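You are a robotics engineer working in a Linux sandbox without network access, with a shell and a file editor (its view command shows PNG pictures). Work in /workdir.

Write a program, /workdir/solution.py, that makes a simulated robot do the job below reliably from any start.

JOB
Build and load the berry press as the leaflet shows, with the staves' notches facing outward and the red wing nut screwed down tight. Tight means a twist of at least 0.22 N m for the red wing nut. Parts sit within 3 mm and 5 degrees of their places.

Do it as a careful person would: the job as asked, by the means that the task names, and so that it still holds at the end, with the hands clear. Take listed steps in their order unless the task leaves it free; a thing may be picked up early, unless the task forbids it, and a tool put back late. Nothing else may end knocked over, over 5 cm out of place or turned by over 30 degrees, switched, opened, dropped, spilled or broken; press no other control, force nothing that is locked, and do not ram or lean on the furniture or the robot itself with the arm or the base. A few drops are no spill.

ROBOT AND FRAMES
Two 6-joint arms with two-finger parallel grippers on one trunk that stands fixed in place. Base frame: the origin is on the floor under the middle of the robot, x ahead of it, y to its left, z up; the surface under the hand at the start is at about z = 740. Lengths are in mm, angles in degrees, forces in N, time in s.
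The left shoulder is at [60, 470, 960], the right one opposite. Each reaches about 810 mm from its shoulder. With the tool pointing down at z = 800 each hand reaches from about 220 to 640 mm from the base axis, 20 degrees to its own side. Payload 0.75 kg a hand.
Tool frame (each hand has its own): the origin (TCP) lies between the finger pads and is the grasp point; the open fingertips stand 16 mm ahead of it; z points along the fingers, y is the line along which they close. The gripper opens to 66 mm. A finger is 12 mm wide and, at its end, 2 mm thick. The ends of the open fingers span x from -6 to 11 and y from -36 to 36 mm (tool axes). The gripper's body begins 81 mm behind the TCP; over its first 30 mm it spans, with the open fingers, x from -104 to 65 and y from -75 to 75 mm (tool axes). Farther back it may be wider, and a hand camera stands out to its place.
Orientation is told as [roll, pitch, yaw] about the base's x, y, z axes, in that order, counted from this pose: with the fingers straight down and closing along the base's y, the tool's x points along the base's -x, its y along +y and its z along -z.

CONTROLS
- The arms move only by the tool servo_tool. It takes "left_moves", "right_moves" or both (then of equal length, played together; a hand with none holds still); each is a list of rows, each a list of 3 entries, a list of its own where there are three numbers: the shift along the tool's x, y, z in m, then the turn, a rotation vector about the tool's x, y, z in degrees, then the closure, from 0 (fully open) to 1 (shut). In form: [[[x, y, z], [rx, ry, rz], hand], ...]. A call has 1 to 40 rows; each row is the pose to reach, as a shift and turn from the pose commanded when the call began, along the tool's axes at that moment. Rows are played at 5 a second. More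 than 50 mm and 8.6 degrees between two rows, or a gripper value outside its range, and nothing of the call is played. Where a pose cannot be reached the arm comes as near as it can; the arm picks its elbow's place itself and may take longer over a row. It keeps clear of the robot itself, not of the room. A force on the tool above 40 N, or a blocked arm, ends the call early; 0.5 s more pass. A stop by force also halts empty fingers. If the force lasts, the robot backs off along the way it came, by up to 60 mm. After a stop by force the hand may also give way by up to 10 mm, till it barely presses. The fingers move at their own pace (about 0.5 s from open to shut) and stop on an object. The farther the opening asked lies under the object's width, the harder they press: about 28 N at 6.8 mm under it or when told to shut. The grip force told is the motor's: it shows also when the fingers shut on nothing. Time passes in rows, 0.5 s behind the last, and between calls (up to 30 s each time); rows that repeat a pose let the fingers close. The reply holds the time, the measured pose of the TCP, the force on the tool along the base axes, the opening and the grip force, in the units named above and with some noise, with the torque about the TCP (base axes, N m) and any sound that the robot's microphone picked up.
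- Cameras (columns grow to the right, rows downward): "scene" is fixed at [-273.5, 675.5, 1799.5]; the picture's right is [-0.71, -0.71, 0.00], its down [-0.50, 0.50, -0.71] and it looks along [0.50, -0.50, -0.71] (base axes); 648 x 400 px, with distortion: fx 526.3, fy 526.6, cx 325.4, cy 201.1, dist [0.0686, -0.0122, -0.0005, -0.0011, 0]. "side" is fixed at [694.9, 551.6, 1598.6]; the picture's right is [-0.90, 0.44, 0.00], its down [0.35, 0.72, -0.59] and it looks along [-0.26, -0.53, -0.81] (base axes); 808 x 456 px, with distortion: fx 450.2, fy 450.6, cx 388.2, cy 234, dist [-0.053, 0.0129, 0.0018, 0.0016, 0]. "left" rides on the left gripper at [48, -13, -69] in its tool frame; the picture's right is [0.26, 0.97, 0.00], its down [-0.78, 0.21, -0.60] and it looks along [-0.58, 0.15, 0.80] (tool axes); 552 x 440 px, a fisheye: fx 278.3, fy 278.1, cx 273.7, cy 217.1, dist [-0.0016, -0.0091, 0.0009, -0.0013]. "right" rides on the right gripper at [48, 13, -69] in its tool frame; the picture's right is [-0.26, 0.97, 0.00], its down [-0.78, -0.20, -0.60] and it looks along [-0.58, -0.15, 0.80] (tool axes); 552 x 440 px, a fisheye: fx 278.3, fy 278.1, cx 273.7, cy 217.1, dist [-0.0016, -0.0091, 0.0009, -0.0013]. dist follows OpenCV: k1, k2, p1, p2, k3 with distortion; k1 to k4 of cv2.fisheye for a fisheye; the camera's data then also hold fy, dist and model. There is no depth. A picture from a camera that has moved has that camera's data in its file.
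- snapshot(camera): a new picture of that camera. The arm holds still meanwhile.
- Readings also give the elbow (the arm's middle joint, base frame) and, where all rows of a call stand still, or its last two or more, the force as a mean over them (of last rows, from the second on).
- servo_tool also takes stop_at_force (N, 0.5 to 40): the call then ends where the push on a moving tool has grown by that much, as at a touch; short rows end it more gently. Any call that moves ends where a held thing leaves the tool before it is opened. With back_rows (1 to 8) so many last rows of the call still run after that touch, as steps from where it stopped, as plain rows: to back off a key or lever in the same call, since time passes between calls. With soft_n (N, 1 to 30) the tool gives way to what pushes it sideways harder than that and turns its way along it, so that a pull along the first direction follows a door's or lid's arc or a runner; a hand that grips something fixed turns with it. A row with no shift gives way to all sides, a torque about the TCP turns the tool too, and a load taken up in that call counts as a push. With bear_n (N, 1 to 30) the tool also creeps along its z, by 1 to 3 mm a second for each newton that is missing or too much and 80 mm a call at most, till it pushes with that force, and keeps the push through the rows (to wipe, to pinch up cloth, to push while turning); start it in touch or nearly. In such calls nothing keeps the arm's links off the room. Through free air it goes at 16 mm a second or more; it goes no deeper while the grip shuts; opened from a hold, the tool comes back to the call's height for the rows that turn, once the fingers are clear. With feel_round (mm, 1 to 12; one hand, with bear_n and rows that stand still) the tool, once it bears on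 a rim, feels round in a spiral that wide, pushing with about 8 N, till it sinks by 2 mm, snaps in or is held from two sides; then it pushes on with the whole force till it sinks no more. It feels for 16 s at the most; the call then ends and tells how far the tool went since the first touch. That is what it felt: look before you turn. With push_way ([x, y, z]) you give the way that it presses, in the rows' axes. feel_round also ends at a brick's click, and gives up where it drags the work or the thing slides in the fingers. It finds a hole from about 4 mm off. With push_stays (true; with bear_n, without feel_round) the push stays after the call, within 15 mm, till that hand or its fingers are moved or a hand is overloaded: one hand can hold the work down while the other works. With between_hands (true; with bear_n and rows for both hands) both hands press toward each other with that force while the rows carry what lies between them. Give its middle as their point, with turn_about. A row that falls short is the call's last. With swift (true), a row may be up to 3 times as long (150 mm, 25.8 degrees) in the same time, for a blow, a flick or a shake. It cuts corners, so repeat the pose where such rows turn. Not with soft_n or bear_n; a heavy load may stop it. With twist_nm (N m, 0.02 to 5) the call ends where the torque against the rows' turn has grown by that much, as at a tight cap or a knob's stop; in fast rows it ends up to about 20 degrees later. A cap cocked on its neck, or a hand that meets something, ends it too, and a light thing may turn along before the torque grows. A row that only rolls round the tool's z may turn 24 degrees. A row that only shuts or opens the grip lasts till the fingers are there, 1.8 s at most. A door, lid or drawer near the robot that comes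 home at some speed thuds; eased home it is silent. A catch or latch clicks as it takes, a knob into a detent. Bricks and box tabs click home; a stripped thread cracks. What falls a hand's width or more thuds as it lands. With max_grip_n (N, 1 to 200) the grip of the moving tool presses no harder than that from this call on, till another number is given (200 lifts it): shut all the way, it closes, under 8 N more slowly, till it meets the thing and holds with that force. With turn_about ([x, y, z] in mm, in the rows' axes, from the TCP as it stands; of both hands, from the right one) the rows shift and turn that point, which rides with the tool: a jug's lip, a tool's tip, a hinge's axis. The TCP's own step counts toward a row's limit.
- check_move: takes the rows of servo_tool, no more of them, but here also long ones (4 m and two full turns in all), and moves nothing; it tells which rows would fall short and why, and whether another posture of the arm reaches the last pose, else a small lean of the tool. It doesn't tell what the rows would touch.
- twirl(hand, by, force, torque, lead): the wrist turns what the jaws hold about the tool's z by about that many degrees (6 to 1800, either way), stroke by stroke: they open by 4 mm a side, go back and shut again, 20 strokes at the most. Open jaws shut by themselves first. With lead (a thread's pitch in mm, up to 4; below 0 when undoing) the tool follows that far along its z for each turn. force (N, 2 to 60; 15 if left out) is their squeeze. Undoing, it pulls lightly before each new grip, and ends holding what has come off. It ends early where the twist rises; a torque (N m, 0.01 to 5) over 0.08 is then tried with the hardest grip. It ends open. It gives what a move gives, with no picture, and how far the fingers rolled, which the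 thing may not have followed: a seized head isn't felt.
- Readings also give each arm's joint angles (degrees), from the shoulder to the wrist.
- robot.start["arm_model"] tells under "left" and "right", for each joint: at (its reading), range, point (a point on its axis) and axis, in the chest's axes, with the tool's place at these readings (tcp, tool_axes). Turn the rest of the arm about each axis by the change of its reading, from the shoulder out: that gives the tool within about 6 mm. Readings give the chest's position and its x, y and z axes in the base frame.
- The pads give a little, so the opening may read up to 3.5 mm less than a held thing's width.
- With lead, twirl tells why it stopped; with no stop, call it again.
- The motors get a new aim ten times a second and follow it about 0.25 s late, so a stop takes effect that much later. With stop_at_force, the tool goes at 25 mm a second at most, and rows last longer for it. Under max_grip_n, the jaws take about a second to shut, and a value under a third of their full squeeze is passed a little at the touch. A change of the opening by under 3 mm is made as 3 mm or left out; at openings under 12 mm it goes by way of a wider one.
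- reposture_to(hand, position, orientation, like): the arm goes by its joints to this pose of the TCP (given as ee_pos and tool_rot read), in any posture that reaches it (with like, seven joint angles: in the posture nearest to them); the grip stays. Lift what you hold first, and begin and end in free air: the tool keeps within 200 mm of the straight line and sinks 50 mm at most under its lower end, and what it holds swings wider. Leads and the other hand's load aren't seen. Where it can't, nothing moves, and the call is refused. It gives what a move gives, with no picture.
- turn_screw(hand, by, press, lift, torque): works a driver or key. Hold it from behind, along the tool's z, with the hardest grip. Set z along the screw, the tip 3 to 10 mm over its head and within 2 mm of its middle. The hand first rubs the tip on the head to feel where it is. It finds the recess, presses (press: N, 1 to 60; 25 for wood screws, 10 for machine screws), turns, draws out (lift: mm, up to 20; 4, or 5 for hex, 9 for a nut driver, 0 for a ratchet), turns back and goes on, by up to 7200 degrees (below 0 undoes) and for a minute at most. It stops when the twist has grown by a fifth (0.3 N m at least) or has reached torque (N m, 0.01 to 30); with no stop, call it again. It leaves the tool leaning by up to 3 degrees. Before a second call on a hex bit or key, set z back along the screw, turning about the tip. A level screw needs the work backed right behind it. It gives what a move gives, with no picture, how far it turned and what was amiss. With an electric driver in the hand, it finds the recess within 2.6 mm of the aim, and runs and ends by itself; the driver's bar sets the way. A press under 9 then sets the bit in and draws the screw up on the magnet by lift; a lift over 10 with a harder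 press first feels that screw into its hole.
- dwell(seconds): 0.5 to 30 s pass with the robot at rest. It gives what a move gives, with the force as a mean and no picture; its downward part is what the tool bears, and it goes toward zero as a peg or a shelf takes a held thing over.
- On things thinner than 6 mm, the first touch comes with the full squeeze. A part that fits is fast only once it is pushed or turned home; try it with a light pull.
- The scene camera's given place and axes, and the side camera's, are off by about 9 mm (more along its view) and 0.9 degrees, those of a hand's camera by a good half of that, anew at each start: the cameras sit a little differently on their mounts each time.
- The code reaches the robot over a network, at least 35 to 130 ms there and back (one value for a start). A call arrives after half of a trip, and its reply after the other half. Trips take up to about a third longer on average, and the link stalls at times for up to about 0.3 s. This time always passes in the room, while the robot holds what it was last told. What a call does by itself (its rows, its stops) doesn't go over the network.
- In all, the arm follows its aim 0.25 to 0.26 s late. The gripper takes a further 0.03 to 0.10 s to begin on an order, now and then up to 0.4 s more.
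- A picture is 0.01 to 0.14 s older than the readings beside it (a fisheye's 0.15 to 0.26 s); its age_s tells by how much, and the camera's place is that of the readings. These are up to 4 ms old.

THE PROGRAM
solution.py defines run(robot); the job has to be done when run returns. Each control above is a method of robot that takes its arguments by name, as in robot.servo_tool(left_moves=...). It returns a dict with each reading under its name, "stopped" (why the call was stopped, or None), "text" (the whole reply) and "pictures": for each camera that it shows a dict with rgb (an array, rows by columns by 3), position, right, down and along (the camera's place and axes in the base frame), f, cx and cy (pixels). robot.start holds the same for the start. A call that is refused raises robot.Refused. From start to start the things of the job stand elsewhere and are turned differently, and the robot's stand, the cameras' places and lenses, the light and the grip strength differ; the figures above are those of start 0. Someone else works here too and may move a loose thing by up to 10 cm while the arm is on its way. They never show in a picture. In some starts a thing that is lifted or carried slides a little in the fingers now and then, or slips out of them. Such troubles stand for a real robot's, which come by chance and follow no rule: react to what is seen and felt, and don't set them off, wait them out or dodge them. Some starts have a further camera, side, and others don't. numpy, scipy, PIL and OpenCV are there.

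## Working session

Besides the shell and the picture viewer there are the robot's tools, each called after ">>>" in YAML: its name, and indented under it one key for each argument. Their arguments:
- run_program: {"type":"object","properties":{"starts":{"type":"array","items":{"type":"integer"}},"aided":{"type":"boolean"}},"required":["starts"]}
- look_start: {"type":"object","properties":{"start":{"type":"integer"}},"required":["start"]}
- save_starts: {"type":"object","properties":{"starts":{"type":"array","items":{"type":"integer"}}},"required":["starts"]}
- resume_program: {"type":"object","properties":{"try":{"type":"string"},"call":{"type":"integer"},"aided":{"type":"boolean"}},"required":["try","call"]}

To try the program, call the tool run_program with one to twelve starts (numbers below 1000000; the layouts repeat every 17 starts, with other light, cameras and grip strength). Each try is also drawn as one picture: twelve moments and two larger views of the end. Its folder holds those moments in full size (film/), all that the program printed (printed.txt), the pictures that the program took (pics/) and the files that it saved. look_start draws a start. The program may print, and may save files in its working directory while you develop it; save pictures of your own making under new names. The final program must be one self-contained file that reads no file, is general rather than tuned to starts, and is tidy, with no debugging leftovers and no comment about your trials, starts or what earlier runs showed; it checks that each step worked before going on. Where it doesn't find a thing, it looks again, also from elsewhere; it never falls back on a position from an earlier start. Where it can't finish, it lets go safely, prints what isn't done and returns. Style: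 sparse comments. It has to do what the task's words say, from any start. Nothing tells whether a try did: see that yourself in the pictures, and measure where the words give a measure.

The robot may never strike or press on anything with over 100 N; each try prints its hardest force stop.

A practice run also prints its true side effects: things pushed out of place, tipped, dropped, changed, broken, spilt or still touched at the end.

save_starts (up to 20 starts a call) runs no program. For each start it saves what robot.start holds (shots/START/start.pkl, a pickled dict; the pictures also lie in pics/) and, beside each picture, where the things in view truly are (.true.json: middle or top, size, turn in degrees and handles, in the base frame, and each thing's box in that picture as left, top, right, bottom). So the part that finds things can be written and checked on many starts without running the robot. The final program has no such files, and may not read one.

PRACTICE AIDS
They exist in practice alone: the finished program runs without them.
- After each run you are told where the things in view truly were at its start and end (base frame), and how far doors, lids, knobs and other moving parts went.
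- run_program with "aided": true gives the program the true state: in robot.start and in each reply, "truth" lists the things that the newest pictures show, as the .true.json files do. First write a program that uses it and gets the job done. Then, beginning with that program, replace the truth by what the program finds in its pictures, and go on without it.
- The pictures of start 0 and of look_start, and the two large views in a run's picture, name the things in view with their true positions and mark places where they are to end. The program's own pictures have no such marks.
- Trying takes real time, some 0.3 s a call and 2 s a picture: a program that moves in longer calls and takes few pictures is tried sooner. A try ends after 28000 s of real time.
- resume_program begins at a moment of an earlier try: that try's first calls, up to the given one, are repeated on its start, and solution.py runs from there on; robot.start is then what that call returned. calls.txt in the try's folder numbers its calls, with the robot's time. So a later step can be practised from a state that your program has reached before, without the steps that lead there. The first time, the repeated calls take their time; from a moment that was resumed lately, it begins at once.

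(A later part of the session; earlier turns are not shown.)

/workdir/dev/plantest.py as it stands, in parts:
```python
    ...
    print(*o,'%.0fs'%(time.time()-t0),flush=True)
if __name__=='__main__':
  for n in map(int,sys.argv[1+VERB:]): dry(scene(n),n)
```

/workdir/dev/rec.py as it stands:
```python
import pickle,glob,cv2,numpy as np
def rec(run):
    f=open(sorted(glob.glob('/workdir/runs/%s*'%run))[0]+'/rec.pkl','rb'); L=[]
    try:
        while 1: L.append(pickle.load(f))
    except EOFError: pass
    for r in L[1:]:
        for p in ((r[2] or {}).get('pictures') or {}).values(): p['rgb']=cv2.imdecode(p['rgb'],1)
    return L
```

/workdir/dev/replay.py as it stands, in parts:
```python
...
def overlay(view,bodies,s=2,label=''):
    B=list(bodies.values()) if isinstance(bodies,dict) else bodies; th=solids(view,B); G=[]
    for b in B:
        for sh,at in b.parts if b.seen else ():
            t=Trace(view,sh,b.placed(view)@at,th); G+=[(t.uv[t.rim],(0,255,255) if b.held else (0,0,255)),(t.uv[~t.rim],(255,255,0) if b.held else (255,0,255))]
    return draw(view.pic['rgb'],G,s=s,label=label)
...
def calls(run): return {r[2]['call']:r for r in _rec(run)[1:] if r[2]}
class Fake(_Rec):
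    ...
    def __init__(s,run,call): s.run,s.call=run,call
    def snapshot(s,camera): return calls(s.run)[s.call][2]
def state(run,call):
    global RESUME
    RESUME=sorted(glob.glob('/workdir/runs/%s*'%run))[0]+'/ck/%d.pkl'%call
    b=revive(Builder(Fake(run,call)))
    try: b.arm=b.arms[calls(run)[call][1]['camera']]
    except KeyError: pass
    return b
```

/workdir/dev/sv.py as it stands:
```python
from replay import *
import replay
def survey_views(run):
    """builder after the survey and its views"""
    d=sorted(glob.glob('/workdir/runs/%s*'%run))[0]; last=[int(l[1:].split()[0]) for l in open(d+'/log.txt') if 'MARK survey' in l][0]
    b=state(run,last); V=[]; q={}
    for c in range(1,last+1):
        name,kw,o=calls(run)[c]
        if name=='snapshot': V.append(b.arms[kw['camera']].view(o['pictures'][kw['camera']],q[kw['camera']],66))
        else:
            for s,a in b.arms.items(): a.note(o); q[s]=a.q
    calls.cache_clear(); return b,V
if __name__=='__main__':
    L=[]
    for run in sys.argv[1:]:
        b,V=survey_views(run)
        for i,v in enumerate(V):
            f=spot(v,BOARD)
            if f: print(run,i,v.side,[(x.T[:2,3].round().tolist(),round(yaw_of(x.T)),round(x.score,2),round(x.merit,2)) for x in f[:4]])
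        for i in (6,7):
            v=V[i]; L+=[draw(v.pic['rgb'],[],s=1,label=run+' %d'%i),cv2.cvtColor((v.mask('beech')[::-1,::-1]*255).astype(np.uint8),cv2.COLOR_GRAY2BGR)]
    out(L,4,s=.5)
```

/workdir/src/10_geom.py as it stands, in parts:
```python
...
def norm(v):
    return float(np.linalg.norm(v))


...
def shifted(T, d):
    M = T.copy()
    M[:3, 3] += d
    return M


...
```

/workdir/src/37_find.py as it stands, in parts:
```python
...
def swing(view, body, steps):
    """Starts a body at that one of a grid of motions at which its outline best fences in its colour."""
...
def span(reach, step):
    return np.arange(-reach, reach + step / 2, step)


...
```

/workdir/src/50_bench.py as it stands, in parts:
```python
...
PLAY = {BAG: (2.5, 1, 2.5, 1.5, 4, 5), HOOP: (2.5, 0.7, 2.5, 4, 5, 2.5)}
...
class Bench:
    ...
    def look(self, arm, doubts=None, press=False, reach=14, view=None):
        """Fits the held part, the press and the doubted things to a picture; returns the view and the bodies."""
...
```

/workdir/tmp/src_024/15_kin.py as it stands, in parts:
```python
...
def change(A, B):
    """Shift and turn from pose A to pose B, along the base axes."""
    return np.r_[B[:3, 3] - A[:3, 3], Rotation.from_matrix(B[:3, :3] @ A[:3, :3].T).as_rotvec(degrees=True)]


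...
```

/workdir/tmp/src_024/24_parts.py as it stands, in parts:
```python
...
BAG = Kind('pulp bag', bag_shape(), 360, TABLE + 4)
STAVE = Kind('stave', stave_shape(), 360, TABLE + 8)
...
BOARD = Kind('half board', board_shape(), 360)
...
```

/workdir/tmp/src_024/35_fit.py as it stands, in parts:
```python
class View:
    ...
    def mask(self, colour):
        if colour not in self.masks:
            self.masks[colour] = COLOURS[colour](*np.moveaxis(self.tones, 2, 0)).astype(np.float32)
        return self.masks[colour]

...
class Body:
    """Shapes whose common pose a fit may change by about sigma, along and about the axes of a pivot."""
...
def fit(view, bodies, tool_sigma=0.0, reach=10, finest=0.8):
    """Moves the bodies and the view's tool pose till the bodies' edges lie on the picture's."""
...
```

View /workdir/tmp/a.png

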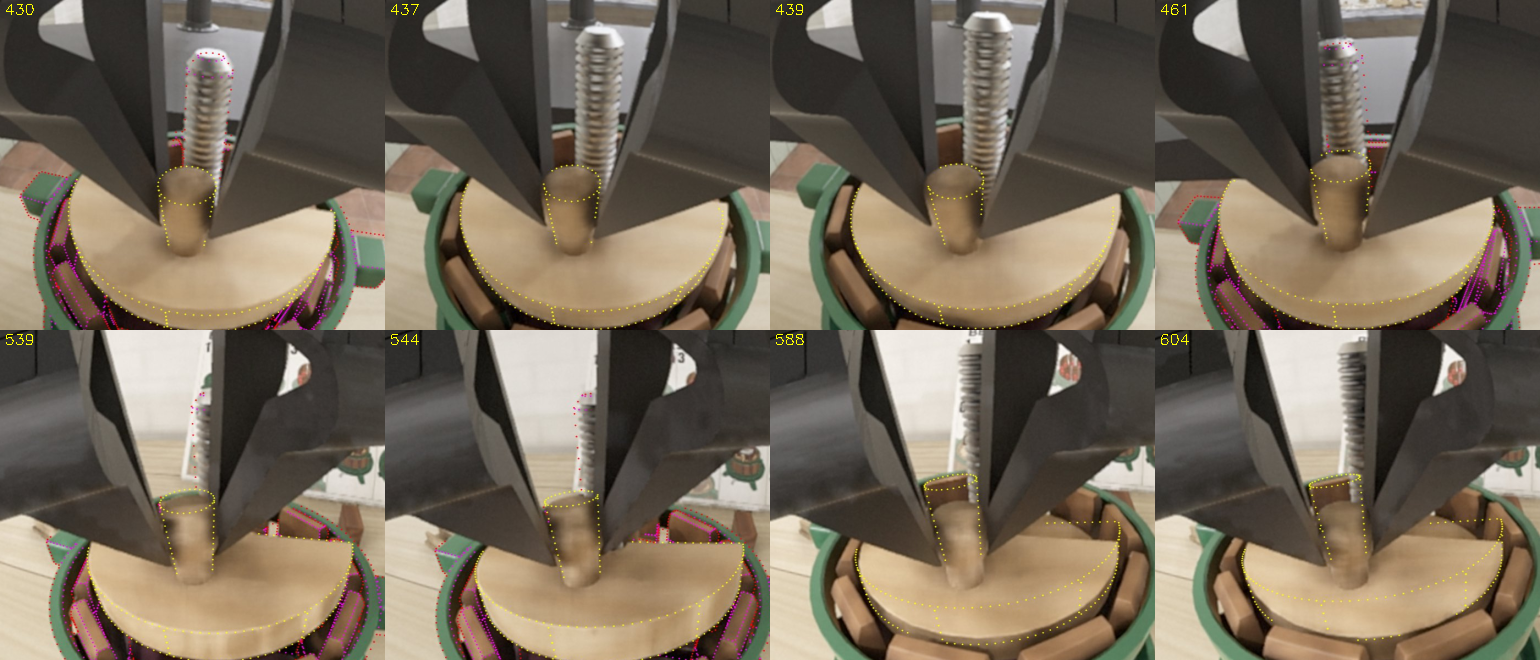

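```bash
cd /workdir; W=130 ./lg 025_start45 'base|front|mount|move right' | head -14; echo; W=120 ./lg 025_start45 | grep -v settled | grep -v arrived | tail -42 | head -30;  W=120 ./lg 025_start45 | tail -12
```

```text
[17 20] left mount [8 4.4 -11.5 -0.4 -0.2 -0.5] [np.float64(0.88), np.float64(0.88), np.float64(0.88)]
[30 34] right mount [0.4 0.5 1.8 0.5 -0.1 0.1] [np.float64(0.88), np.float64(0.88), np.float64(0.88)]
[30 34] base [431.5 116.1 740 0 0 96.3] {'left': array([0.8, -0.5, 0.8, -2.1, -0.9, -0.3]), 'right': array([-0.5, -0.2, -0.1, -3.1
[30 34] base at [431.5 116.1 740 0 0 96.3] awkward 105.13 shift left [-14.5 13.8 0]
[46 86] place base 0.77 True [-0.5 -1.7 0 0 0 -1.4]
[46 86] base at [420.5 125.4 740 0 0 94.9] awkward 7.00 shift None None
[46 86] MARK draw_base real 120
[46 86] move right 0 lean 0 [366.9 -101.8 744] [304 0 740] False
[89 162] seated pulp bag score 0.79 [-1.4 -0.8 0 0 -0.6] TRUE [-1.3 -0.9 1.4] yaw -0.9 tilt 0 base [-0.9 1.9]
[89 162] move right 11 lean 0 [435.5 -115.8 744] [304 0 740] False
[135 238] mate pulp bag score 0.76 [-1.4 -0.4 0 0 -0.6] TRUE [-1.3 -0.9 1.4] yaw -0.9 tilt 0 base [-0.9 1.9]
[135 238] seated pulp bag score 0.81 [-2.9 0.8 0 0 1.4] AMISS TRUE [-2.7 1.5 1.4] yaw 2.1 tilt 0 base [-0.9 1.9]
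[164 269] mate pulp bag score 0.77 [-1.5 -0.3 0 0 -0.4] TRUE [-1.3 -0.9 1.4] yaw -0.9 tilt 0 base [-0.9 1.9]
[164 269] seated pulp bag score 0.81 [-2.3 0.4 0 0 1.7] AMISS TRUE [-2.8 0.5 1.4] yaw 2.1 tilt 0 base [-0.9 1.9]

[613 958] grip 0.66 [-0.4 0.2 4.4 2 0.1 -0.1]
[613 958] aim press 0.20 [1.3 3.4 0.7 0.5 0.3 -0.1] [0.5 0.4 0.7 0.2 0.3 0.3]
[622 969] grip 0.65 [0.2 -0.2 0.6 -0.5 0.5 -0.4]
[622 969] aim press 0.27 [-2 0.6 1.4 0.2 0.1 -0.2] [0.3 0.3 0.6 0.2 0.3 0.3]
[622 969] gate [1 -1.1 -6.9 -1.2 0.1 0.7]
[630 977] grip 0.66 [0 0 0.3 -0.8 0.9 -0.4]
[630 977] aim press 0.22 [-1.4 -1.1 2.4 0.7 0.4 0.6] [0.3 0.3 0.5 0.2 0.3 0.3]
[630 977] gate [2.5 0.4 -9.7 -1.3 0.1 0]
[638 986] grip 0.63 [1 -0.5 1 -1.3 1.3 -0.6]
[638 986] aim press 0.28 [0.1 0.7 0 -0.1 0 0.6] [0.3 0.3 0.5 0.2 0.3 0.3]
[638 986] gate [2.1 -1.5 -9.1 -2.2 1.2 -0.1]
[639 988] sunk to 29 [0.6 -6.6 -45.9 -4.2 2.4 -0.3] [2.2 9.2 17]
[639 988] SNAGGED (6.3753121118471, 3.169878928495618)
[642 993] grip 0.71 [-0.3 0.3 0 -0.7 -3.2 -1.6]
[642 993] aim press 0.21 [-8.9 -1.2 6.5 0.1 0.7 1.1] [0.5 0.4 0.6 0.2 0.3 0.3]
[651 1005] grip 0.68 [1.2 0.2 1 -0.4 -1.1 -4.2]
[651 1005] aim press 0.21 [-1.3 0.2 1.6 0.2 0.2 -0.2] [0.5 0.4 0.6 0.2 0.3 0.3]
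[651 1005] gate [9.1 -0.7 -16.6 2.3 3.6 4.6]
[659 1014] grip 0.51 [1.2 -0.1 -0.5 -0.1 -1.7 -5.5]
[659 1014] aim press 0.28 [-0.4 0.3 0.2 0.3 0.2 -0.2] [0.5 0.3 0.6 0.2 0.3 0.3]
[659 1014] SNAGGED (8.207576769161038, 13.546169675602961)
[662 1022] grip 0.64 [-0.1 0.1 0 0.4 0.8 -0.7]
[662 1022] aim press 0.00 [0 0 0 0 0 0] [4 4 3 0.6 0.6 0.6]
[667 1029] sunk to -2 [-3.8 -0.5 -8 0.5 0.8 -0.3] [-10.7 -7.4 25]
[668 1030] sunk to -2 [-5.5 -1 -7.7 0.8 1.4 -0.6] [-10 -8.4 27.7]
[668 1030] SNAGGED (7.9185079313750535, 13.979500443095418)
[671 1034] grip 0.56 [-1 0.4 -0.2 1.1 -5.3 -0.5]
[671 1034] aim press 0.00 [0 0 0 0 0 0] [4 4 3 0.6 0.6 0.6]
[673 1038] sunk to -2 [-3.1 -1.6 -7.4 0.8 0.7 -0.9] [-12.1 -9.5 23.8]
[674 1039] sunk to -2 [-5.3 -2.2 -7.3 1.2 1.3 -1.4] [-11.7 -8.7 28.5]
[680 1047] sunk to -2 [-2.5 -2.2 -7.1 0.7 -0.6 -1.5] [-10.5 -9.5 26.1]
[681 1048] sunk to -2 [-5.5 -4.6 -7 0.9 -0.7 -2.5] [-9.4 -8.3 27.2]
[681 1048] SNAGGED (10.89105933110919, 17.972950658891932)
[684 1060] arrived [2.1 -0.1 2.9 0.1 -0.6 -0.1]
[685 1060] grip 0.57 [1.4 0.2 0.5 0.3 -1.8 0.6]
[685 1060] aim press 0.00 [0 0 0 0 0 0] [4 4 3 0.6 0.6 0.6]
[690 1066] settled [-2.5 -1.1 -5.7 -0.1 0.5 0]
[691 1068] sunk to -2 [-7.1 -3.7 -11.7 -1.2 1.4 -0.4] [-15.4 -6.7 32.5]
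[692 1070] sunk to -2 [-10 -5.8 -11.5 -2.2 1.9 -0.4] [-16.8 -6.4 32.1]
[692 1070] SNAGGED (12.943087023253982, 18.784364364726535)
[699 1086] arrived [-1.9 3.1 2.7 -0.2 -1 -0.2]
[699 1086] END real 1480
```

```bash
cd /workdir; cat src/18_shape.py | sed -n 1,137p; cat src/10_geom.py | grep -A3 "^def " | grep -v '^--' | grep -v '^$' | head -90; cat dev/ed.py
```

```text
# ---------------------------------------------------------------- shapes

class Shape:
    """Convex pieces and turned profiles, with points along their edges."""

    def __init__(self, colour=None):
        self.colour, self.cover = colour, self
        self.edges = np.zeros((0, 14))
        self.hulls, self.cones, self.corners, self.faces, self.skins = [], [], [], [], {}

    def add_edges(self, P, T, Na, Nb, crease, weight):
        n = len(P)
        cols = [np.broadcast_to(c, (n, 3)) for c in (P, T, Na, Nb)]
        self.edges = np.vstack([self.edges, np.c_[(*cols, np.full(n, crease), np.full(n, weight))]])

    def hull(self, points, step=4.0, weight=1.0, sharp=20.0, keep=None):
        points = np.asarray(points, float)
        h = ConvexHull(points)
        self.hulls.append(h.equations[np.unique(h.equations.round(4), axis=0, return_index=True)[1]])
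        self.corners.append(points[h.vertices])
        self.faces.extend(points[h.simplices])
        for i, tri in enumerate(h.simplices if weight else []):
            for k, j in enumerate(h.neighbors[i]):
                na, nb = h.equations[i, :3], h.equations[j, :3]
                if j < i or na @ nb > 0.9999:
                    continue
                a, b = points[np.delete(tri, k)]
                n = int(norm(b - a) / step + 0.7)
                if n and (keep is None or keep(a, b)):
                    P = a + np.outer((np.arange(n) + 0.5) / n, b - a)
                    self.add_edges(P, unit(b - a), na, nb, na @ nb < np.cos(np.radians(sharp)), weight)
        return self

    def box(self, x, y, z, at=np.eye(4), **options):
        return self.hull(apply(at, [(a, b, c) for a in x for b in y for c in z]), **options)

    def prism(self, section, x, at=np.eye(4), **options):
        """A section in y and z, drawn out along x."""
        return self.hull(apply(at, [(a, b, c) for a in x for b, c in section]), **options)

    def lathe(self, profile, centre=(0.0, 0.0), step=4.0, weight=1.0, sharp=20.0, hide=()):
        """A closed profile of (r, z), counterclockwise, turned about an upright axis."""
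        prof = np.asarray(profile, float)
        side = unit(np.roll(prof, -1, 0) - prof)
        normals = np.c_[side[:, 1], -side[:, 0]]
        for i, (r, z) in enumerate(prof):
            nxt = prof[(i + 1) % len(prof)]
            if max(r, nxt[0]) > 0:
                self.cones.append([*centre, r, z, *nxt, *normals[i], step, weight])
            if r > 0:
                n = int(2 * np.pi * r / step) + 6
                a = (np.arange(n) + 0.37 * i) * 2 * np.pi / n
                out = np.c_[np.cos(a), np.sin(a), 0 * a]
                P = out * r + [*centre, z]
                na, nb = (out * m[0] + EZ * m[1] for m in (normals[i - 1], normals[i]))
                self.corners.append(P[::max(1, n // 16)])
                if weight and i not in hide:
                    crease = normals[i - 1] @ normals[i] < np.cos(np.radians(sharp))
                    self.add_edges(P, np.cross(EZ, out), na, nb, crease, weight)
        return self

    def outline(self, eye):
        """Edge points that face the eye: place, direction, outward normal (0 at creases), weight."""
        E = self.edges
        to_eye = unit(eye - E[:, :3])
        fa, fb = (E[:, 6:9] * to_eye).sum(1), (E[:, 9:12] * to_eye).sum(1)
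        rim = fa * fb < 0
        ok = rim | ((E[:, 12] > 0) & (np.minimum(fa, fb) > 0))
        rows = [np.c_[E[:, :6], unit(E[:, 6:9] + E[:, 9:12]) * rim[:, None], E[:, 13]][ok]]
        for cx, cy, r0, z0, r1, z1, a, b, step, weight in self.cones:
            e = eye - [cx, cy, 0]
            c = (r0 - b * (e[2] - z0) / a) / np.hypot(e[0], e[1] + 1e-9) if a > 0.3 and weight else 2
            n = int(np.hypot(r1 - r0, z1 - z0) / step + 0.5)
            for s in (-1, 1) if abs(c) < 1 and n else ():
                out = polar(heading(e) + s * np.degrees(np.arccos(c)))
                p0, p1 = out * r0 + [cx, cy, z0], out * r1 + [cx, cy, z1]
                P = p0 + np.outer((np.arange(n) + 0.5) / n, p1 - p0)
                rows.append(np.c_[P, np.tile(np.r_[unit(p1 - p0), out * a + EZ * b, weight], (n, 1))])
        return np.vstack(rows)

    def hides(self, eye, P, slack=0.5):
        """Which of the points lie behind this shape as seen from the eye."""
        hidden = np.zeros(len(P), bool)
        D = P - eye
        length = np.linalg.norm(D, axis=1)
        D = D / length[:, None]
        mid, size = self.ball()
        along = D @ (mid - eye)
        near = np.flatnonzero((norm(mid - eye) ** 2 - along ** 2 < size ** 2) & (length > along - size))
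        D, end, hit = D[near], length[near] - slack, hidden[near]
        with np.errstate(divide='ignore', invalid='ignore'):
            for planes in self.hulls if len(near) else ():
                rate = D @ planes[:, :3].T
                t = -(planes[:, :3] @ eye + planes[:, 3] + 0.05) / rate
                enter, leave = np.where(rate < 0, t, 0).max(1), np.where(rate >= 0, t, 1e9).min(1)
                hit |= enter < np.minimum(leave, end)
            for cx, cy, r0, z0, r1, z1, a, b, _, _ in self.cones if len(near) else ():
                e = eye - [cx, cy, 0]
                if abs(a) < 1e-6:
                    roots = [(z0 - e[2]) / D[:, 2]]
                else:
                    k, m = r0 - b * (e[2] - z0) / a, -b * D[:, 2] / a
                    A, B = (D[:, :2] ** 2).sum(1) - m * m, D[:, :2] @ e[:2] - k * m
                    root = np.sqrt(B * B - A * (e[:2] @ e[:2] - k * k) - 1e-3)
                    roots = [(-B - root) / A, (-B + root) / A]
                for t in roots:
                    X = e + D * t[:, None]
                    s = (np.hypot(X[:, 0], X[:, 1]) - r0) / (r1 - r0) if abs(a) < 1e-6 else (X[:, 2] - z0) / (z1 - z0)
                    hit |= (t > 0) & (t < end - slack) & (s >= 0) & (s <= 1)
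        hidden[near] = hit
        return hidden

    def ball(self):
        if not hasattr(self, 'points'):
            self.points = np.vstack(self.corners)
            self.middle = (self.points.min(0) + self.points.max(0)) / 2
            self.size = np.linalg.norm(self.points - self.middle, axis=1).max() + 2
        return self.middle, self.size

    def skin(self, step):
        """Points all over the surface, about a step apart."""
        if step not in self.skins:
            P = []
            for a, b, c in self.faces:
                n = int(max(norm(a - b), norm(b - c), norm(c - a)) / step * 1.5) + 1
                u, v = np.triu_indices(n + 1)
                P.append(a + np.outer(u, b - c) / n + np.outer(v, c - a) / n)
            for cx, cy, r0, z0, r1, z1, *_ in self.cones:
                for r, z in np.linspace((r0, z0), (r1, z1), int(np.hypot(r1 - r0, z1 - z0) / step) + 2):
                    a = np.linspace(0, 2 * np.pi, int(2 * np.pi * r / step) + 2)
                    P.append(np.c_[cx + r * np.cos(a), cy + r * np.sin(a), z + 0 * a])
            P = np.vstack(P)
            P = P[np.argsort(-np.linalg.norm(P - self.ball()[0], axis=1))]
            self.skins[step] = P[np.unique(np.floor(P / step), axis=0, return_index=True)[1]]
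        return self.skins[step]
def unit(v):
    v = np.asarray(v, float)
    return v / (np.linalg.norm(v, axis=-1, keepdims=True) + 1e-12)
def norm(v):
    return float(np.linalg.norm(v))
def wrap(a, period=360.0):
    return (a + period / 2) % period - period / 2
def heading(v):
    return float(np.degrees(np.arctan2(v[1], v[0])))
def polar(angle, r=1.0, z=0.0):
    return np.array([r * np.cos(np.radians(angle)), r * np.sin(np.radians(angle)), z])
def pose(x=0.0, y=0.0, z=0.0, yaw=0.0):
    T = turn(EZ * yaw)
    T[:3, 3] = x, y, z
    return T
def turn(rotvec):
    T = np.eye(4)
    T[:3, :3] = cv2.Rodrigues(np.radians(rotvec))[0]
    return T
def motion(d):
    """Pose from a shift (mm) and a rotation vector (degrees)."""
    T = turn(d[3:])
    T[:3, 3] = d[:3]
def offset(T):
    return np.r_[T[:3, 3], Rotation.from_matrix(T[:3, :3]).as_rotvec(degrees=True)]
def inv(T):
    M = np.eye(4)
    M[:3, :3] = T[:3, :3].T
    M[:3, 3] = -T[:3, :3].T @ T[:3, 3]
def apply(T, P):
    return np.asarray(P, float) @ T[:3, :3].T + T[:3, 3]
def shifted(T, d):
    M = T.copy()
    M[:3, 3] += d
    return M
def yaw_of(T):
    return heading(T[:3, 0])
def lean_of(T):
    return float(np.degrees(np.arccos(np.clip(T[2, 2], -1, 1))))
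def gap(A, B):
    """Distance and angle between two poses."""
    d = offset(inv(A) @ B)
    return norm(d[:3]), norm(d[3:])
def edit(p,*pairs):
    p='/workdir/'+p; s=open(p).read()
    for a,b in pairs:
        assert s.count(a)==1,(p,s.count(a),a); s=s.replace(a,b)
    open(p,'w').write(s)
def between(p,a,b,new):
    p='/workdir/'+p; s=open(p).read(); i=s.index(a); j=s.index(b,i+1) if b else len(s); open(p,'w').write(s[:i]+new+s[j:])
```

```bash
cd /workdir/dev; cat > gx.py <<'E'
import sys
from replay import *
def grips(b,arm,view,occl=True):
    play = np.array(PLAY.get(arm.held.kind, (2.5, 0.7, 2.5, 1.5, 5, 2.5)))
    droop, twist = (span(2 * s, 2) if s > 3 else [0] for s in play[3::2])
    others=[Body(t.kind.parts,t.T,seen=0) for t in b.things if t.seat and t is not arm.held] if occl else []
    out=[]
    for k in (0.02,0.25,1):
        body = Body(arm.held.kind.parts, arm.grip, play*k, held=True, pivot=arm.grasp.pads)
        if k==1: swing(view, body, [span(6, 2), [0], span(6, 2), droop, span(12, 1.5), twist])
        fit(view, [body]+others, reach=6 if k==1 else 3)
        out.append(body)
    return out
if __name__=='__main__':
  for run,cs in (('025_start44',[430,435,437,439,442,461,489,494,533,539,544,547,586,588,591,604,607,631,633]),('025_start47',None)):
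    if cs is None:
        cs=[c for c,r in calls(run).items() if r[0]=='snapshot' and c>380][-32:-14]
    for c in cs:
        b=state(run,c); arm=b.arm
        if not arm.held or arm.held.kind is not BOARD: continue
        view=arm.view(); view.masks.update({c_:view.mask(s) for c_,s in {'oak':'tan'}.items()})
        G=grips(b,arm,view); G0=grips(b,arm,view,False)
        print(run[-2:],c,'fixed %.2f tight %.2f wide %.2f'%tuple(g.score for g in G),G[2].d,'| noocc %.2f %.2f %.2f'%tuple(g.score for g in G0),G0[2].d)
E
time python3 gx.py
```

```text
44 430 fixed 0.29 tight 0.49 wide 0.51 [-1.4 -0.1 -0.5 -1.   0.2  1.4] | noocc 0.29 0.49 0.51 [-1.4 -0.1 -0.5 -1.   0.2  1.4]
44 435 fixed 0.51 tight 0.50 wide 0.49 [ 0.3  0.1  0.6 -0.9  1.1  0.7] | noocc 0.51 0.50 0.49 [ 0.3  0.1  0.6 -0.9  1.1  0.7]
44 437 fixed 0.19 tight 0.25 wide 0.49 [ 1.8  0.  -1.9 -1.4 -0.6 -2.2] | noocc 0.19 0.25 0.49 [ 1.8  0.  -1.9 -1.4 -0.6 -2.2]
44 439 fixed 0.27 tight 0.41 wide 0.53 [ 0.6  0.2 -0.  -3.5  0.6 -1. ] | noocc 0.27 0.41 0.53 [ 0.6  0.2 -0.  -3.5  0.6 -1. ]
44 442 fixed 0.24 tight 0.37 wide 0.57 [-1.5  0.6  4.5  2.4  1.6  1.7] | noocc 0.24 0.37 0.57 [-1.5  0.6  4.5  2.4  1.6  1.7]
44 461 fixed 0.25 tight 0.34 wide 0.54 [-0.7  0.2  0.   1.2  4.9  1.9] | noocc 0.25 0.34 0.54 [-0.7  0.2  0.   1.2  4.9  1.9]
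44 489 fixed 0.19 tight 0.19 wide 0.33 [ 1.9  0.2  0.5  0.2 -0.   2.5] | noocc 0.19 0.19 0.33 [ 1.9  0.2  0.5  0.2 -0.   2.5]
44 494 fixed 0.31 tight 0.31 wide 0.39 [-1.6  0.2  1.   0.1 -1.5  1.3] | noocc 0.31 0.31 0.39 [-1.6  0.2  1.   0.1 -1.5  1.3]
44 533 fixed 0.42 tight 0.52 wide 0.56 [-0.5  0.   0.6  2.4 -0.3 -1.8] | noocc 0.42 0.53 0.57 [-0.5 -0.2  0.6  2.7 -0.2 -1.5]
44 539 fixed 0.44 tight 0.53 wide 0.54 [-0.  -0.1  0.1 -0.7  3.1 -0.6] | noocc 0.45 0.53 0.54 [-0.  -0.1  0.1 -0.6  3.4 -0.5]
44 544 fixed 0.19 tight 0.29 wide 0.53 [-0.  -0.1 -0.3 -0.3 10.  -0.2] | noocc 0.19 0.29 0.55 [-0.1 -0.2 -0.3 -0.2 10.  -0. ]
44 547 fixed 0.46 tight 0.57 wide 0.57 [ 0.8  0.2 -1.  -0.6 -1.4 -0. ] | noocc 0.46 0.57 0.57 [ 0.8  0.2 -1.  -0.6 -1.4 -0. ]
44 586 fixed 0.55 tight 0.54 wide 0.56 [-0.1  0.1  0.1  0.1  0.  -0.2] | noocc 0.47 0.47 0.48 [-0.1  0.1  0.1  0.1 -0.  -0.1]
44 588 fixed 0.54 tight 0.55 wide 0.30 [ 4.1  0.   6.3 -0.3  8.7  0.2] | noocc 0.45 0.45 0.31 [ 4.1 -0.1  6.3 -0.4  9.2  0.7]
44 591 fixed 0.22 tight 0.22 wide 0.53 [-2.5  0.  -6.3  0.9 -7.2 -1.1] | noocc 0.22 0.22 0.53 [-2.5  0.  -6.3  0.9 -7.2 -1.1]
44 604 fixed 0.49 tight 0.52 wide 0.29 [ 2.2  0.2  6.1 -0.5  3.9  0.2] | noocc 0.42 0.44 0.38 [ 5.9 -0.3  5.1 -1.1 12.6  2.3]
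44 607 fixed 0.23 tight 0.23 wide 0.60 [ -3.9   0.3  -7.5   0.6 -13.   -2.1] | noocc 0.23 0.23 0.60 [ -3.9   0.3  -7.5   0.6 -13.   -2.1]
44 631 fixed 0.44 tight 0.60 wide 0.61 [ 0.1 -0.1  0.2 -0.8  2.6 -1.1] | noocc 0.48 0.64 0.65 [ 0.1 -0.1  0.2 -0.8  2.6 -1.1]
44 633 fixed 0.51 tight 0.63 wide 0.64 [ 0.1  0.1  0.2 -0.2  0.8 -1.3] | noocc 0.57 0.70 0.69 [ 0.1  0.1  0.1 -0.2  0.9 -1.3]
47 433 fixed 0.23 tight 0.45 wide 0.52 [ 1.  -0.   1.4 -1.   1.   1. ] | noocc 0.23 0.45 0.52 [ 1.  -0.   1.4 -1.   1.   1. ]
47 441 fixed 0.51 tight 0.52 wide 0.57 [-0.3  0.6  0.2 -0.5  1.4 -1.1] | noocc 0.51 0.52 0.57 [-0.3  0.6  0.2 -0.5  1.4 -1.1]
47 443 fixed 0.55 tight 0.57 wide 0.58 [-1.7  0.6  1.1  1.1 -1.8 -0.9] | noocc 0.55 0.58 0.58 [-1.7  0.6  1.1  1.1 -1.8 -0.9]
47 445 fixed 0.51 tight 0.53 wide 0.56 [-0.2  0.3 -0.2 -0.1  0.2 -1. ] | noocc 0.49 0.50 0.52 [ 0.2  0.2 -0.6 -0.2 -0.  -1.4]
47 447 fixed 0.52 tight 0.53 wide 0.52 [-0.5  0.3  0.1  0.   0.4 -0.6] | noocc 0.44 0.44 0.37 [-2.4  0.2  0.   0.8 -2.   0.2]
real	0m7.362s
user	0m5.210s
sys	0m0.511s
```

```bash
cd /workdir; W=120 ./lg 025_start45 | grep -v settled | grep -v arrived | grep -A14 'plan half board 1' | head -24; for s in 44 45 46 47; do ./lg 025_start$s 'aim press|plan' | awk '/plan/{k=$4} /aim press/{ if ($5>0) printf "%s:%s ", substr(k,1,2), substr($5,3)} END{print ""}'; done
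```

```text
[461 719] plan half board 1 cost 6.9 12 [93, 95]
[461 719] move right 23 lean 12 [333.9 -378.9 740] [311 40 740] False
[464 729] sight half board score 0.70 merit 0.27 [5.1 -4.3 0 0 0 -1.7] [-2 2.2 -0.1 0.1 -0.1 0]
[469 736] gripped 14.50 15 33.00 [-0.1 -0.6 1.3 -0.6 0.6 0.2]
[472 744] grip 0.51 [-0.5 0.1 0.3 1 -1.6 0]
[472 744] aim press 0.00 [0 0 0 0 0 0] [4 4 3 0.6 0.6 0.6]
[474 748] sunk to -2 [-0.4 -1.3 -1.5 -0.1 0.2 0] [-1.9 -5.7 10.5]
[475 749] sunk to -2 [-1 -2.1 -1.5 -0.3 0.4 -0.1] [-2.6 -5.5 12]
[479 754] plan half board 1 cost 2.2 12 [93, 67]
[479 754] move left 34 lean 12 [311 40 740] [447.9 127.7 852] True
[483 767] sight half board score 0.52 merit 0.14 [12.4 1 0 0 0 -2.2] [4.2 -3.6 -1.6 0.1 0.1 0]
[483 767] plan half board 1 cost 3.0 12 [93, 60]
[483 767] move left 45 lean 12 [301.5 48 740] [447.9 127.7 852] True
[485 770] sight half board score 0.67 merit 0.25 [3.6 1.3 0 0 0 1.5] [1.5 -0.8 0.1 0 0.3 0]
[490 777] gripped 14.50 15 32.90 [-0.4 0.4 0.5 0.6 0.4 0.2]
[493 786] grip 0.52 [-0.1 0.5 -0.6 -0.8 -1 0]
[493 786] aim press 0.39 [-0.6 0 0.8 0.2 0 -0.1] [0.3 0.3 0.4 0.1 0.1 0.2]
[496 790] grip 0.46 [-0.2 0.3 1 -0.2 -1.1 0.3]
[496 790] aim press 0.39 [0.8 -0.4 1 0.2 0.2 -0.4] [0.2 0.3 0.4 0.2 0.1 0.2]
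[496 790] gate [-0.6 -0.1 -1.7 -0.3 1 0.1]
[497 792] sunk to 29 [-2.4 1.5 -30.2 -0.1 1.3 -0.2] [2.5 -0.9 3.2]
[498 792] grip 0.43 [0.2 0.1 -0.1 0 0.5 0.3]
[499 793] sunk to 24 [-1.7 0.9 -23.7 -0.2 1.2 -0.4] [2.4 -1.4 3]
[500 793] grip 0.44 [0.2 0.2 0.4 0 0.2 0.2]
pu:73 pu:72 pu:72 pu:70 pu:74 pu:71 pu:72 pu:68 pu:69 st:63 st:60 st:60 st:62 st:64 st:55 st:55 st:69 st:69 st:55 st:55 st:69 st:69 st:55 st:55 st:63 st:65 st:51 st:49 st:54 st:56 ho:50 ho:53 ha:61 ha:53 ha:53 ha:54 ha:50 ha:52 ha:51 ha:28 ha:36 ha:35 ha:33 ha:32 ha:65 ha:61 ha:62 ha:63 ha:66 ha:61 ha:61 ha:61 ha:64 ha:63 ha:41 ha:51 ha:36 ha:47 ha:54 bl:61 bl:62 bl:57 bl:64 bl:60 bl:58 bl:59 bl:58 bl:70 bl:61 bl:63 bl:55 pl:62 pl:46 wi:52 wi:38 wi:41 wi:39 wi:40 wi:43 wi:37 wi:39 
pu:65 pu:63 pu:59 pu:76 pu:76 pu:69 pu:71 pu:72 pu:71 pu:72 pu:72 pu:72 st:62 st:62 st:66 st:70 st:54 st:56 st:71 st:73 st:70 st:74 st:61 st:60 st:70 st:74 st:60 st:58 st:65 st:67 st:60 st:58 st:56 st:59 ho:57 ho:58 ha:39 ha:39 ha:37 ha:11 ha:11 ha:11 ha:12 ha:09 ha:04 ha:14 ha:06 ha:19 ha:10 ha:05 ha:13 ha:07 ha:02 ha:08 ha:20 ha:27 ha:22 ha:28 ha:21 ha:21 ha:28 
pu:72 pu:73 pu:72 pu:72 pu:64 pu:57 pu:52 pu:50 pu:54 st:64 st:63 st:63 st:63 st:62 st:61 st:68 st:67 st:56 st:54 st:71 st:72 st:55 st:56 st:70 st:69 st:57 st:58 st:51 st:58 st:50 st:54 ho:54 ho:55 ho:66 ho:68 ha:62 ha:62 ha:61 ha:62 ha:66 ha:32 ha:48 ha:49 ha:55 ha:46 ha:33 ha:41 ha:41 ha:63 ha:65 ha:63 ha:64 bl:45 bl:46 bl:44 bl:33 bl:31 bl:43 bl:45 bl:50 bl:52 bl:55 bl:37 bl:39 pl:58 pl:54 wi:70 wi:69 wi:71 
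pu:73 pu:72 pu:73 pu:72 pu:74 pu:72 pu:74 pu:75 pu:71 st:65 st:69 st:70 st:55 st:54 st:69 st:71 st:62 st:65 st:63 st:68 st:69 st:68 st:63 st:66 st:66 st:66 st:53 st:54 st:61 st:62 st:64 st:57 st:63 ho:59 ho:59 ho:65 ha:70 ha:68 ha:66 ha:69 ha:69 ha:67 ha:67 ha:71 ha:70 ha:68 ha:71 
```

```bash
cd /workdir; W=135 ./lg 025_start45 | grep -v settled | awk -F'[][ ]' '($2>=501 && $2<=575) || ($2>=425 && $2<=461 && /plan|move|seated|mate|SNAG|PLACED/)' | grep -v grip
```

```text
[441 686] PLACED stave score 0.65 [0 0.1 0.1 0.5 -0.9]
[441 686] seated stave score 0.65 [0 0.1 0.1 0.5 -0.9] TRUE [-0.6 -0.4 0.5] yaw 0.1 tilt 0 base [-0.9 1.9]
[441 686] plan hoop 0 cost 1.6 70 [55]
[441 686] move left 30 lean 12 [342.4 380.8 740] [420.5 125.4 867.6] True
[461 719] PLACED hoop score 0.50 [1.5 0.7 -2.8 0.8 1]
[461 719] seated hoop score 0.49 [0.9 0.8 0 0 0.9] TRUE [1.8 0.5 -0.6] yaw 2.1 tilt 0 base [-0.9 1.9]
[461 719] plan half board 1 cost 6.9 12 [93, 95]
[461 719] move right 23 lean 12 [333.9 -378.9 740] [311 40 740] False
[501 795] sunk to 18 [-1.9 1.2 -18.9 -0.1 1.3 -0.2] [1 -1.2 3.9]
[504 796] aim press 0.37 [-0.3 0 0.2 0 0.2 0.1] [0.1 0.2 0.3 0.1 0.1 0.2]
[504 796] gate [0 -0.2 0.4 0.1 -0.4 0.1]
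[505 799] sunk to 0.50 [-0.7 -0.2 -2.7 0.2 -0.2 0.3] [-9.7 7.4 4.6]
[510 804] PLACED half board score 0.76 [0.8 1.7 -0.1 1.1 -1]
[510 804] seated half board score 0.74 [1 1.5 0 0 -1] 
[510 804] plan half board 0 cost 9.9 29 [93]
[510 804] move right 127 lean 35 [316.1 -259.6 740] [393.1 123 852] True
[511 808] arrived [-1.2 -5.2 2.5 0.3 -0.7 0.3]
[512 812] arrived [-2.4 2.4 -0.2 -0.1 0.5 0.1]
[513 812] sight half board score 0.59 merit 0.30 [6.7 2.2 0 0 0 1.3] [-1.9 2.5 1.5 -0.6 -0.8 0]
[520 828] arrived [0.3 0.6 -2.2 -0.1 0.1 -0.1]
[521 828] aim press 0.11 [-1.9 -2 -0.8 -0.2 0.2 0] [0.6 0.6 0.6 0.4 0.3 0.3]
[526 834] aim press 0.11 [-1.2 -0.6 1.6 -0.2 0.1 0.2] [0.5 0.6 0.6 0.4 0.4 0.3]
[526 834] gate [1 0.9 -1.9 -0.8 -0.2 0.5]
[531 838] aim press 0.11 [-1.9 -0.7 1.7 0 0 0.4] [0.5 0.6 0.6 0.4 0.4 0.3]
[531 838] gate [2.6 0.5 -3.3 -0.9 0.4 -1.1]
[539 846] aim press 0.12 [-0.6 -0.5 0.7 -0.2 -0.2 0] [0.5 0.6 0.6 0.4 0.4 0.3]
[539 846] gate [0.8 1.3 -3.3 -0.3 -0.5 0.1]
[540 849] sunk to 29 [-1.8 -0.8 -39.8 -1.7 0.4 0] [-4.7 -9.9 9.4]
[540 849] SNAGGED (2.604754312919752, 1.9953510962743273)
[542 854] arrived [-0.9 1.5 -1.4 -0.2 0.3 0.3]
[543 854] aim press 0.09 [-3.3 -2 0.5 -0.2 -0.6 -0.1] [0.6 0.6 0.7 0.3 0.3 0.3]
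[547 859] aim press 0.04 [-0.5 -0.7 1.7 0.2 -0.1 -0.2] [0.5 0.6 0.6 0.4 0.3 0.3]
[547 859] gate [0.7 0.6 -4 -1.5 -0.4 -0.5]
[548 862] sunk to 29 [-1.6 -1.2 -40.2 -2.5 0.2 -0.4] [-3.3 -7.1 8.8]
[548 862] SNAGGED (2.709168237814691, 1.6174208120121563)
[550 866] arrived [-0.5 -0.2 -2.9 -0.4 0.1 0]
[551 866] aim press 0.14 [-2.3 -2 -0.3 -0.5 -0.5 0.2] [0.6 0.6 0.6 0.3 0.3 0.3]
[553 869] aim press 0.06 [-0.6 -0.2 -0.9 -0.3 -0.4 0.3] [0.5 0.6 0.6 0.4 0.3 0.3]
[553 869] gate [0.7 0.1 -0.6 0.3 0.4 -0.5]
[554 871] sunk to 29 [-1.3 -2.2 -37.1 -0.8 0.8 -0.5] [4.9 7.7 11.6]
[554 871] SNAGGED (2.46860891169211, 2.3870402641148405)
[556 876] arrived [-1.9 -0.2 -3.8 -0.2 0 0.1]
[557 876] aim press 0.19 [-1.3 -2.3 -0.4 0.1 -0.3 0.1] [0.6 0.6 0.6 0.4 0.3 0.3]
[563 883] aim press 0.10 [-2.3 -0.9 0.7 -0.2 -0.2 0.3] [0.5 0.5 0.5 0.4 0.3 0.3]
[563 883] gate [0.9 1.3 -1.6 -0.7 -0.2 -0.1]
[565 884] aim press 0.05 [-0.3 0 -0.4 -0.2 -0.2 0.1] [0.6 0.6 0.6 0.4 0.4 0.3]
[565 884] gate [-0.1 -0.2 -5.1 -1.5 0.2 -0.7]
[566 887] sunk to 29 [-1.6 -3.2 -38.2 -2.6 0.7 -0.4] [7.4 10.5 12.3]
[566 887] SNAGGED (2.534955735701019, 2.746938446792349)
[568 892] arrived [-2.6 -1.9 -8 -0.4 0.2 0.3]
[569 892] aim press 0.13 [-4.9 -3.4 3.7 0 -0.2 -0.1] [0.6 0.6 0.6 0.3 0.3 0.3]
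```

```bash
cd /workdir/dev; cat > px.py <<'E'
import sys,re,time
from replay import *
import replay
replay.log=lambda *a:None
def total(bodies):
    B=[b for b in bodies.values() if b.seen and not b.held]
    return sum(b.matched for b in B)/sum(b.count for b in B), sum(b.matched for b in B)
def trial(b,shift,reach=16):
    arm=b.arm; view=arm.view(); view.tool=shifted(view.tool,shift); t0=arm.tool
    kind=arm.held.kind
    doubts = {t: (0.7, 0.7, 0.5, 0.7, 0.7, 1) for t in b.things if t.seat and kind not in (BAG, STAVE)}
    view,bodies=b.look(arm,doubts,True,reach,view)
    return total(bodies),bodies['press'].score,change(t0,view.tool),view,bodies
if __name__=='__main__':
  for run,c in (('025_start45',521),('025_start45',493),('025_start44',483),('025_start44',623)):
    b=state(run,c); R=[]; t=time.time()
    for s in product(span(20,10),span(20,10),[0]):
        R.append((s,)+trial(b,s))
    R.sort(key=lambda r:-r[1][0])
    print(run,c,'%.1fs'%(time.time()-t))
    for r in R[:2]+R[5:6]+R[12:13]+[r for r in R if norm(r[0])==0]: print('  ',np.array(r[0]),'%.2f %.0f press %.2f'%(*r[1],r[2]),r[3])
    if c==521: out([overlay(*R[0][4:],s=1)])
E
time python3 px.py
```

```text
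025_start45 521 18.2s
   [-20.  10.   0.] 0.62 497 press 0.66 [-17.4  11.5  -3.9  -0.6  -0.3  -0.1]
   [-20.  20.   0.] 0.62 497 press 0.64 [-17.3  11.7  -3.9  -0.6  -0.3  -0.2]
   [ 0. 10.  0.] 0.33 254 press 0.09 [-1.8 12.7 -8.1  0.1  1.   0.8]
   [10. 20.  0.] 0.17 123 press 0.23 [ 7.4 20.2 -2.3 -0.4 -0.   0.1]
   [0. 0. 0.] 0.16 118 press 0.12 [-2.  -2.  -0.7 -0.2  0.2  0. ]
025_start45 493 15.9s
   [ 10. -10.   0.] 0.61 856 press 0.38 [-0.3 -0.5  0.8  0.3  0.1 -0.2]
   [  0. -10.   0.] 0.61 857 press 0.38 [-0.3 -0.4  0.8  0.3  0.1 -0.2]
   [-10.   0.   0.] 0.60 847 press 0.39 [-0.8  0.2  1.   0.2 -0.1 -0. ]
   [ 0. 20.  0.] 0.25 337 press 0.21 [-3.3 19.8 -2.3 -0.7  0.3  1.4]
   [0. 0. 0.] 0.60 850 press 0.39 [-0.6 -0.1  0.8  0.2 -0.  -0.1]
025_start44 483 16.6s
   [-10.   0.   0.] 0.55 634 press 0.28 [ 1.1 -1.6  1.7 -0.3 -0.4 -0.4]
   [  0. -10.   0.] 0.55 631 press 0.28 [ 1.2 -1.8  1.6 -0.2 -0.3 -0.5]
   [ 0. 10.  0.] 0.54 630 press 0.27 [ 2.  -0.4  1.6 -0.7 -0.  -0.3]
   [ 20. -10.   0.] 0.20 225 press 0.10 [15.7 -5.6  2.7 -0.1  0.5  0. ]
   [0. 0. 0.] 0.55 633 press 0.28 [ 1.1 -1.7  1.7 -0.2 -0.4 -0.4]
025_start44 623 18.1s
   [ 0. 10.  0.] 0.59 751 press 0.41 [-0.6  0.8  0.6 -0.6  0.7  0.2]
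   [  0. -10.   0.] 0.59 743 press 0.40 [-0.6  0.7  0.7 -0.6  0.7  0.3]
   [-10.  10.   0.] 0.58 750 press 0.40 [-0.7  0.8  0.5 -0.7  0.6  0.2]
   [-20. -20.   0.] 0.19 229 press 0.18 [-15.2 -15.9  -1.1   0.2  -0.5  -0.8]
   [0. 0. 0.] 0.58 747 press 0.41 [-0.6  0.7  0.6 -0.6  0.7  0.3]
real	1m12.318s
user	2m5.189s
sys	0m1.103s
```

View /workdir/tmp/a.png

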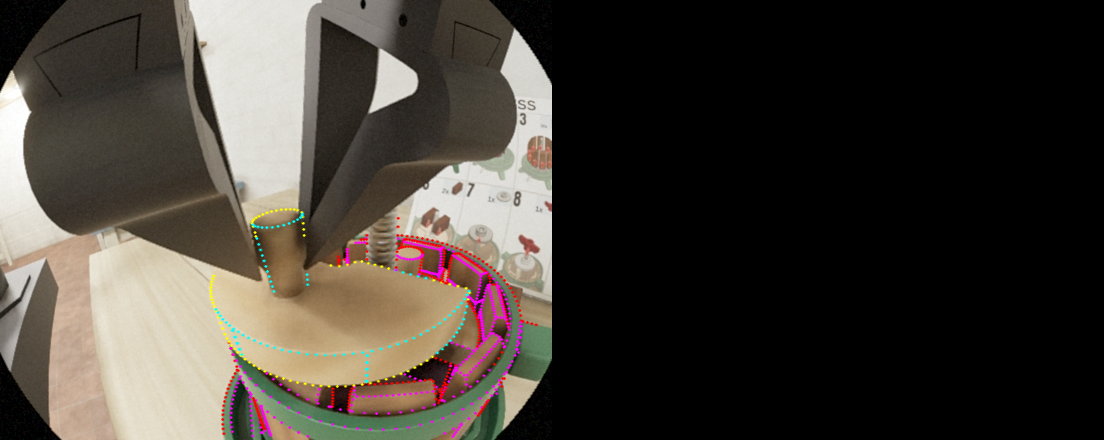

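```bash
cd /workdir/dev; cat mkviews.py svl.py; ls ../tmp/sv_* | tr '\n' ' '; grep -h "base \[" ../runs/025_start45/log.txt | head -1
```

```text
from sv import *
for d in sorted(glob.glob('/workdir/runs/02[1-9]_*')):
    run=os.path.basename(d); f='/workdir/tmp/sv_%s.pkl'%run
    if os.path.exists(f): continue
    try: b,V=survey_views(run)
    except Exception as e: print(run,'fail',repr(e)[:80]); continue
    pickle.dump(dict(base=b.base,front=b.front,things=[(t.kind.name,t.T) for t in b.things],views=[(v.side,v.pic,v.tool,v.mount,b.arms[v.side].white) for v in V]),open(f,'wb'))
from replay import *
def load(f):
    d=pickle.load(open(f,'rb')); V=[]
    for side,pic,tool,mount,white in d['views']:
        v=View(pic,tool,mount,white,fingers(66,held=True,seen=0)); v.side=side; V.append(v)
    return d,V
FILES=[f for f in sorted(glob.glob('/workdir/tmp/sv_*.pkl')) if '021_' not in f]
../tmp/sv_021_start17.pkl ../tmp/sv_021_start19.pkl ../tmp/sv_021_start20.pkl ../tmp/sv_021_start25.pkl ../tmp/sv_021_start27.pkl ../tmp/sv_021_start33.pkl ../tmp/sv_022_start17.pkl ../tmp/sv_022_start19.pkl ../tmp/sv_022_start20.pkl ../tmp/sv_022_start25.pkl ../tmp/sv_022_start27.pkl ../tmp/sv_022_start33.pkl ../tmp/sv_024_start34.pkl ../tmp/sv_024_start35.pkl ../tmp/sv_024_start36.pkl ../tmp/sv_024_start37.pkl ../tmp/sv_024_start38.pkl ../tmp/sv_024_start39.pkl ../tmp/sv_024_start40.pkl ../tmp/sv_024_start41.pkl ../tmp/sv_024_start42.pkl ../tmp/sv_024_start43.pkl [30 34] base [431.5 116.1 740.    0.    0.   96.3] {'left': array([ 0.8, -0.5,  0.8, -2.1, -0.9, -0.3]), 'right': array([-0.5, -0.2, -0.1, -3.1, -0.1, -8. ])} front 258.50
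```

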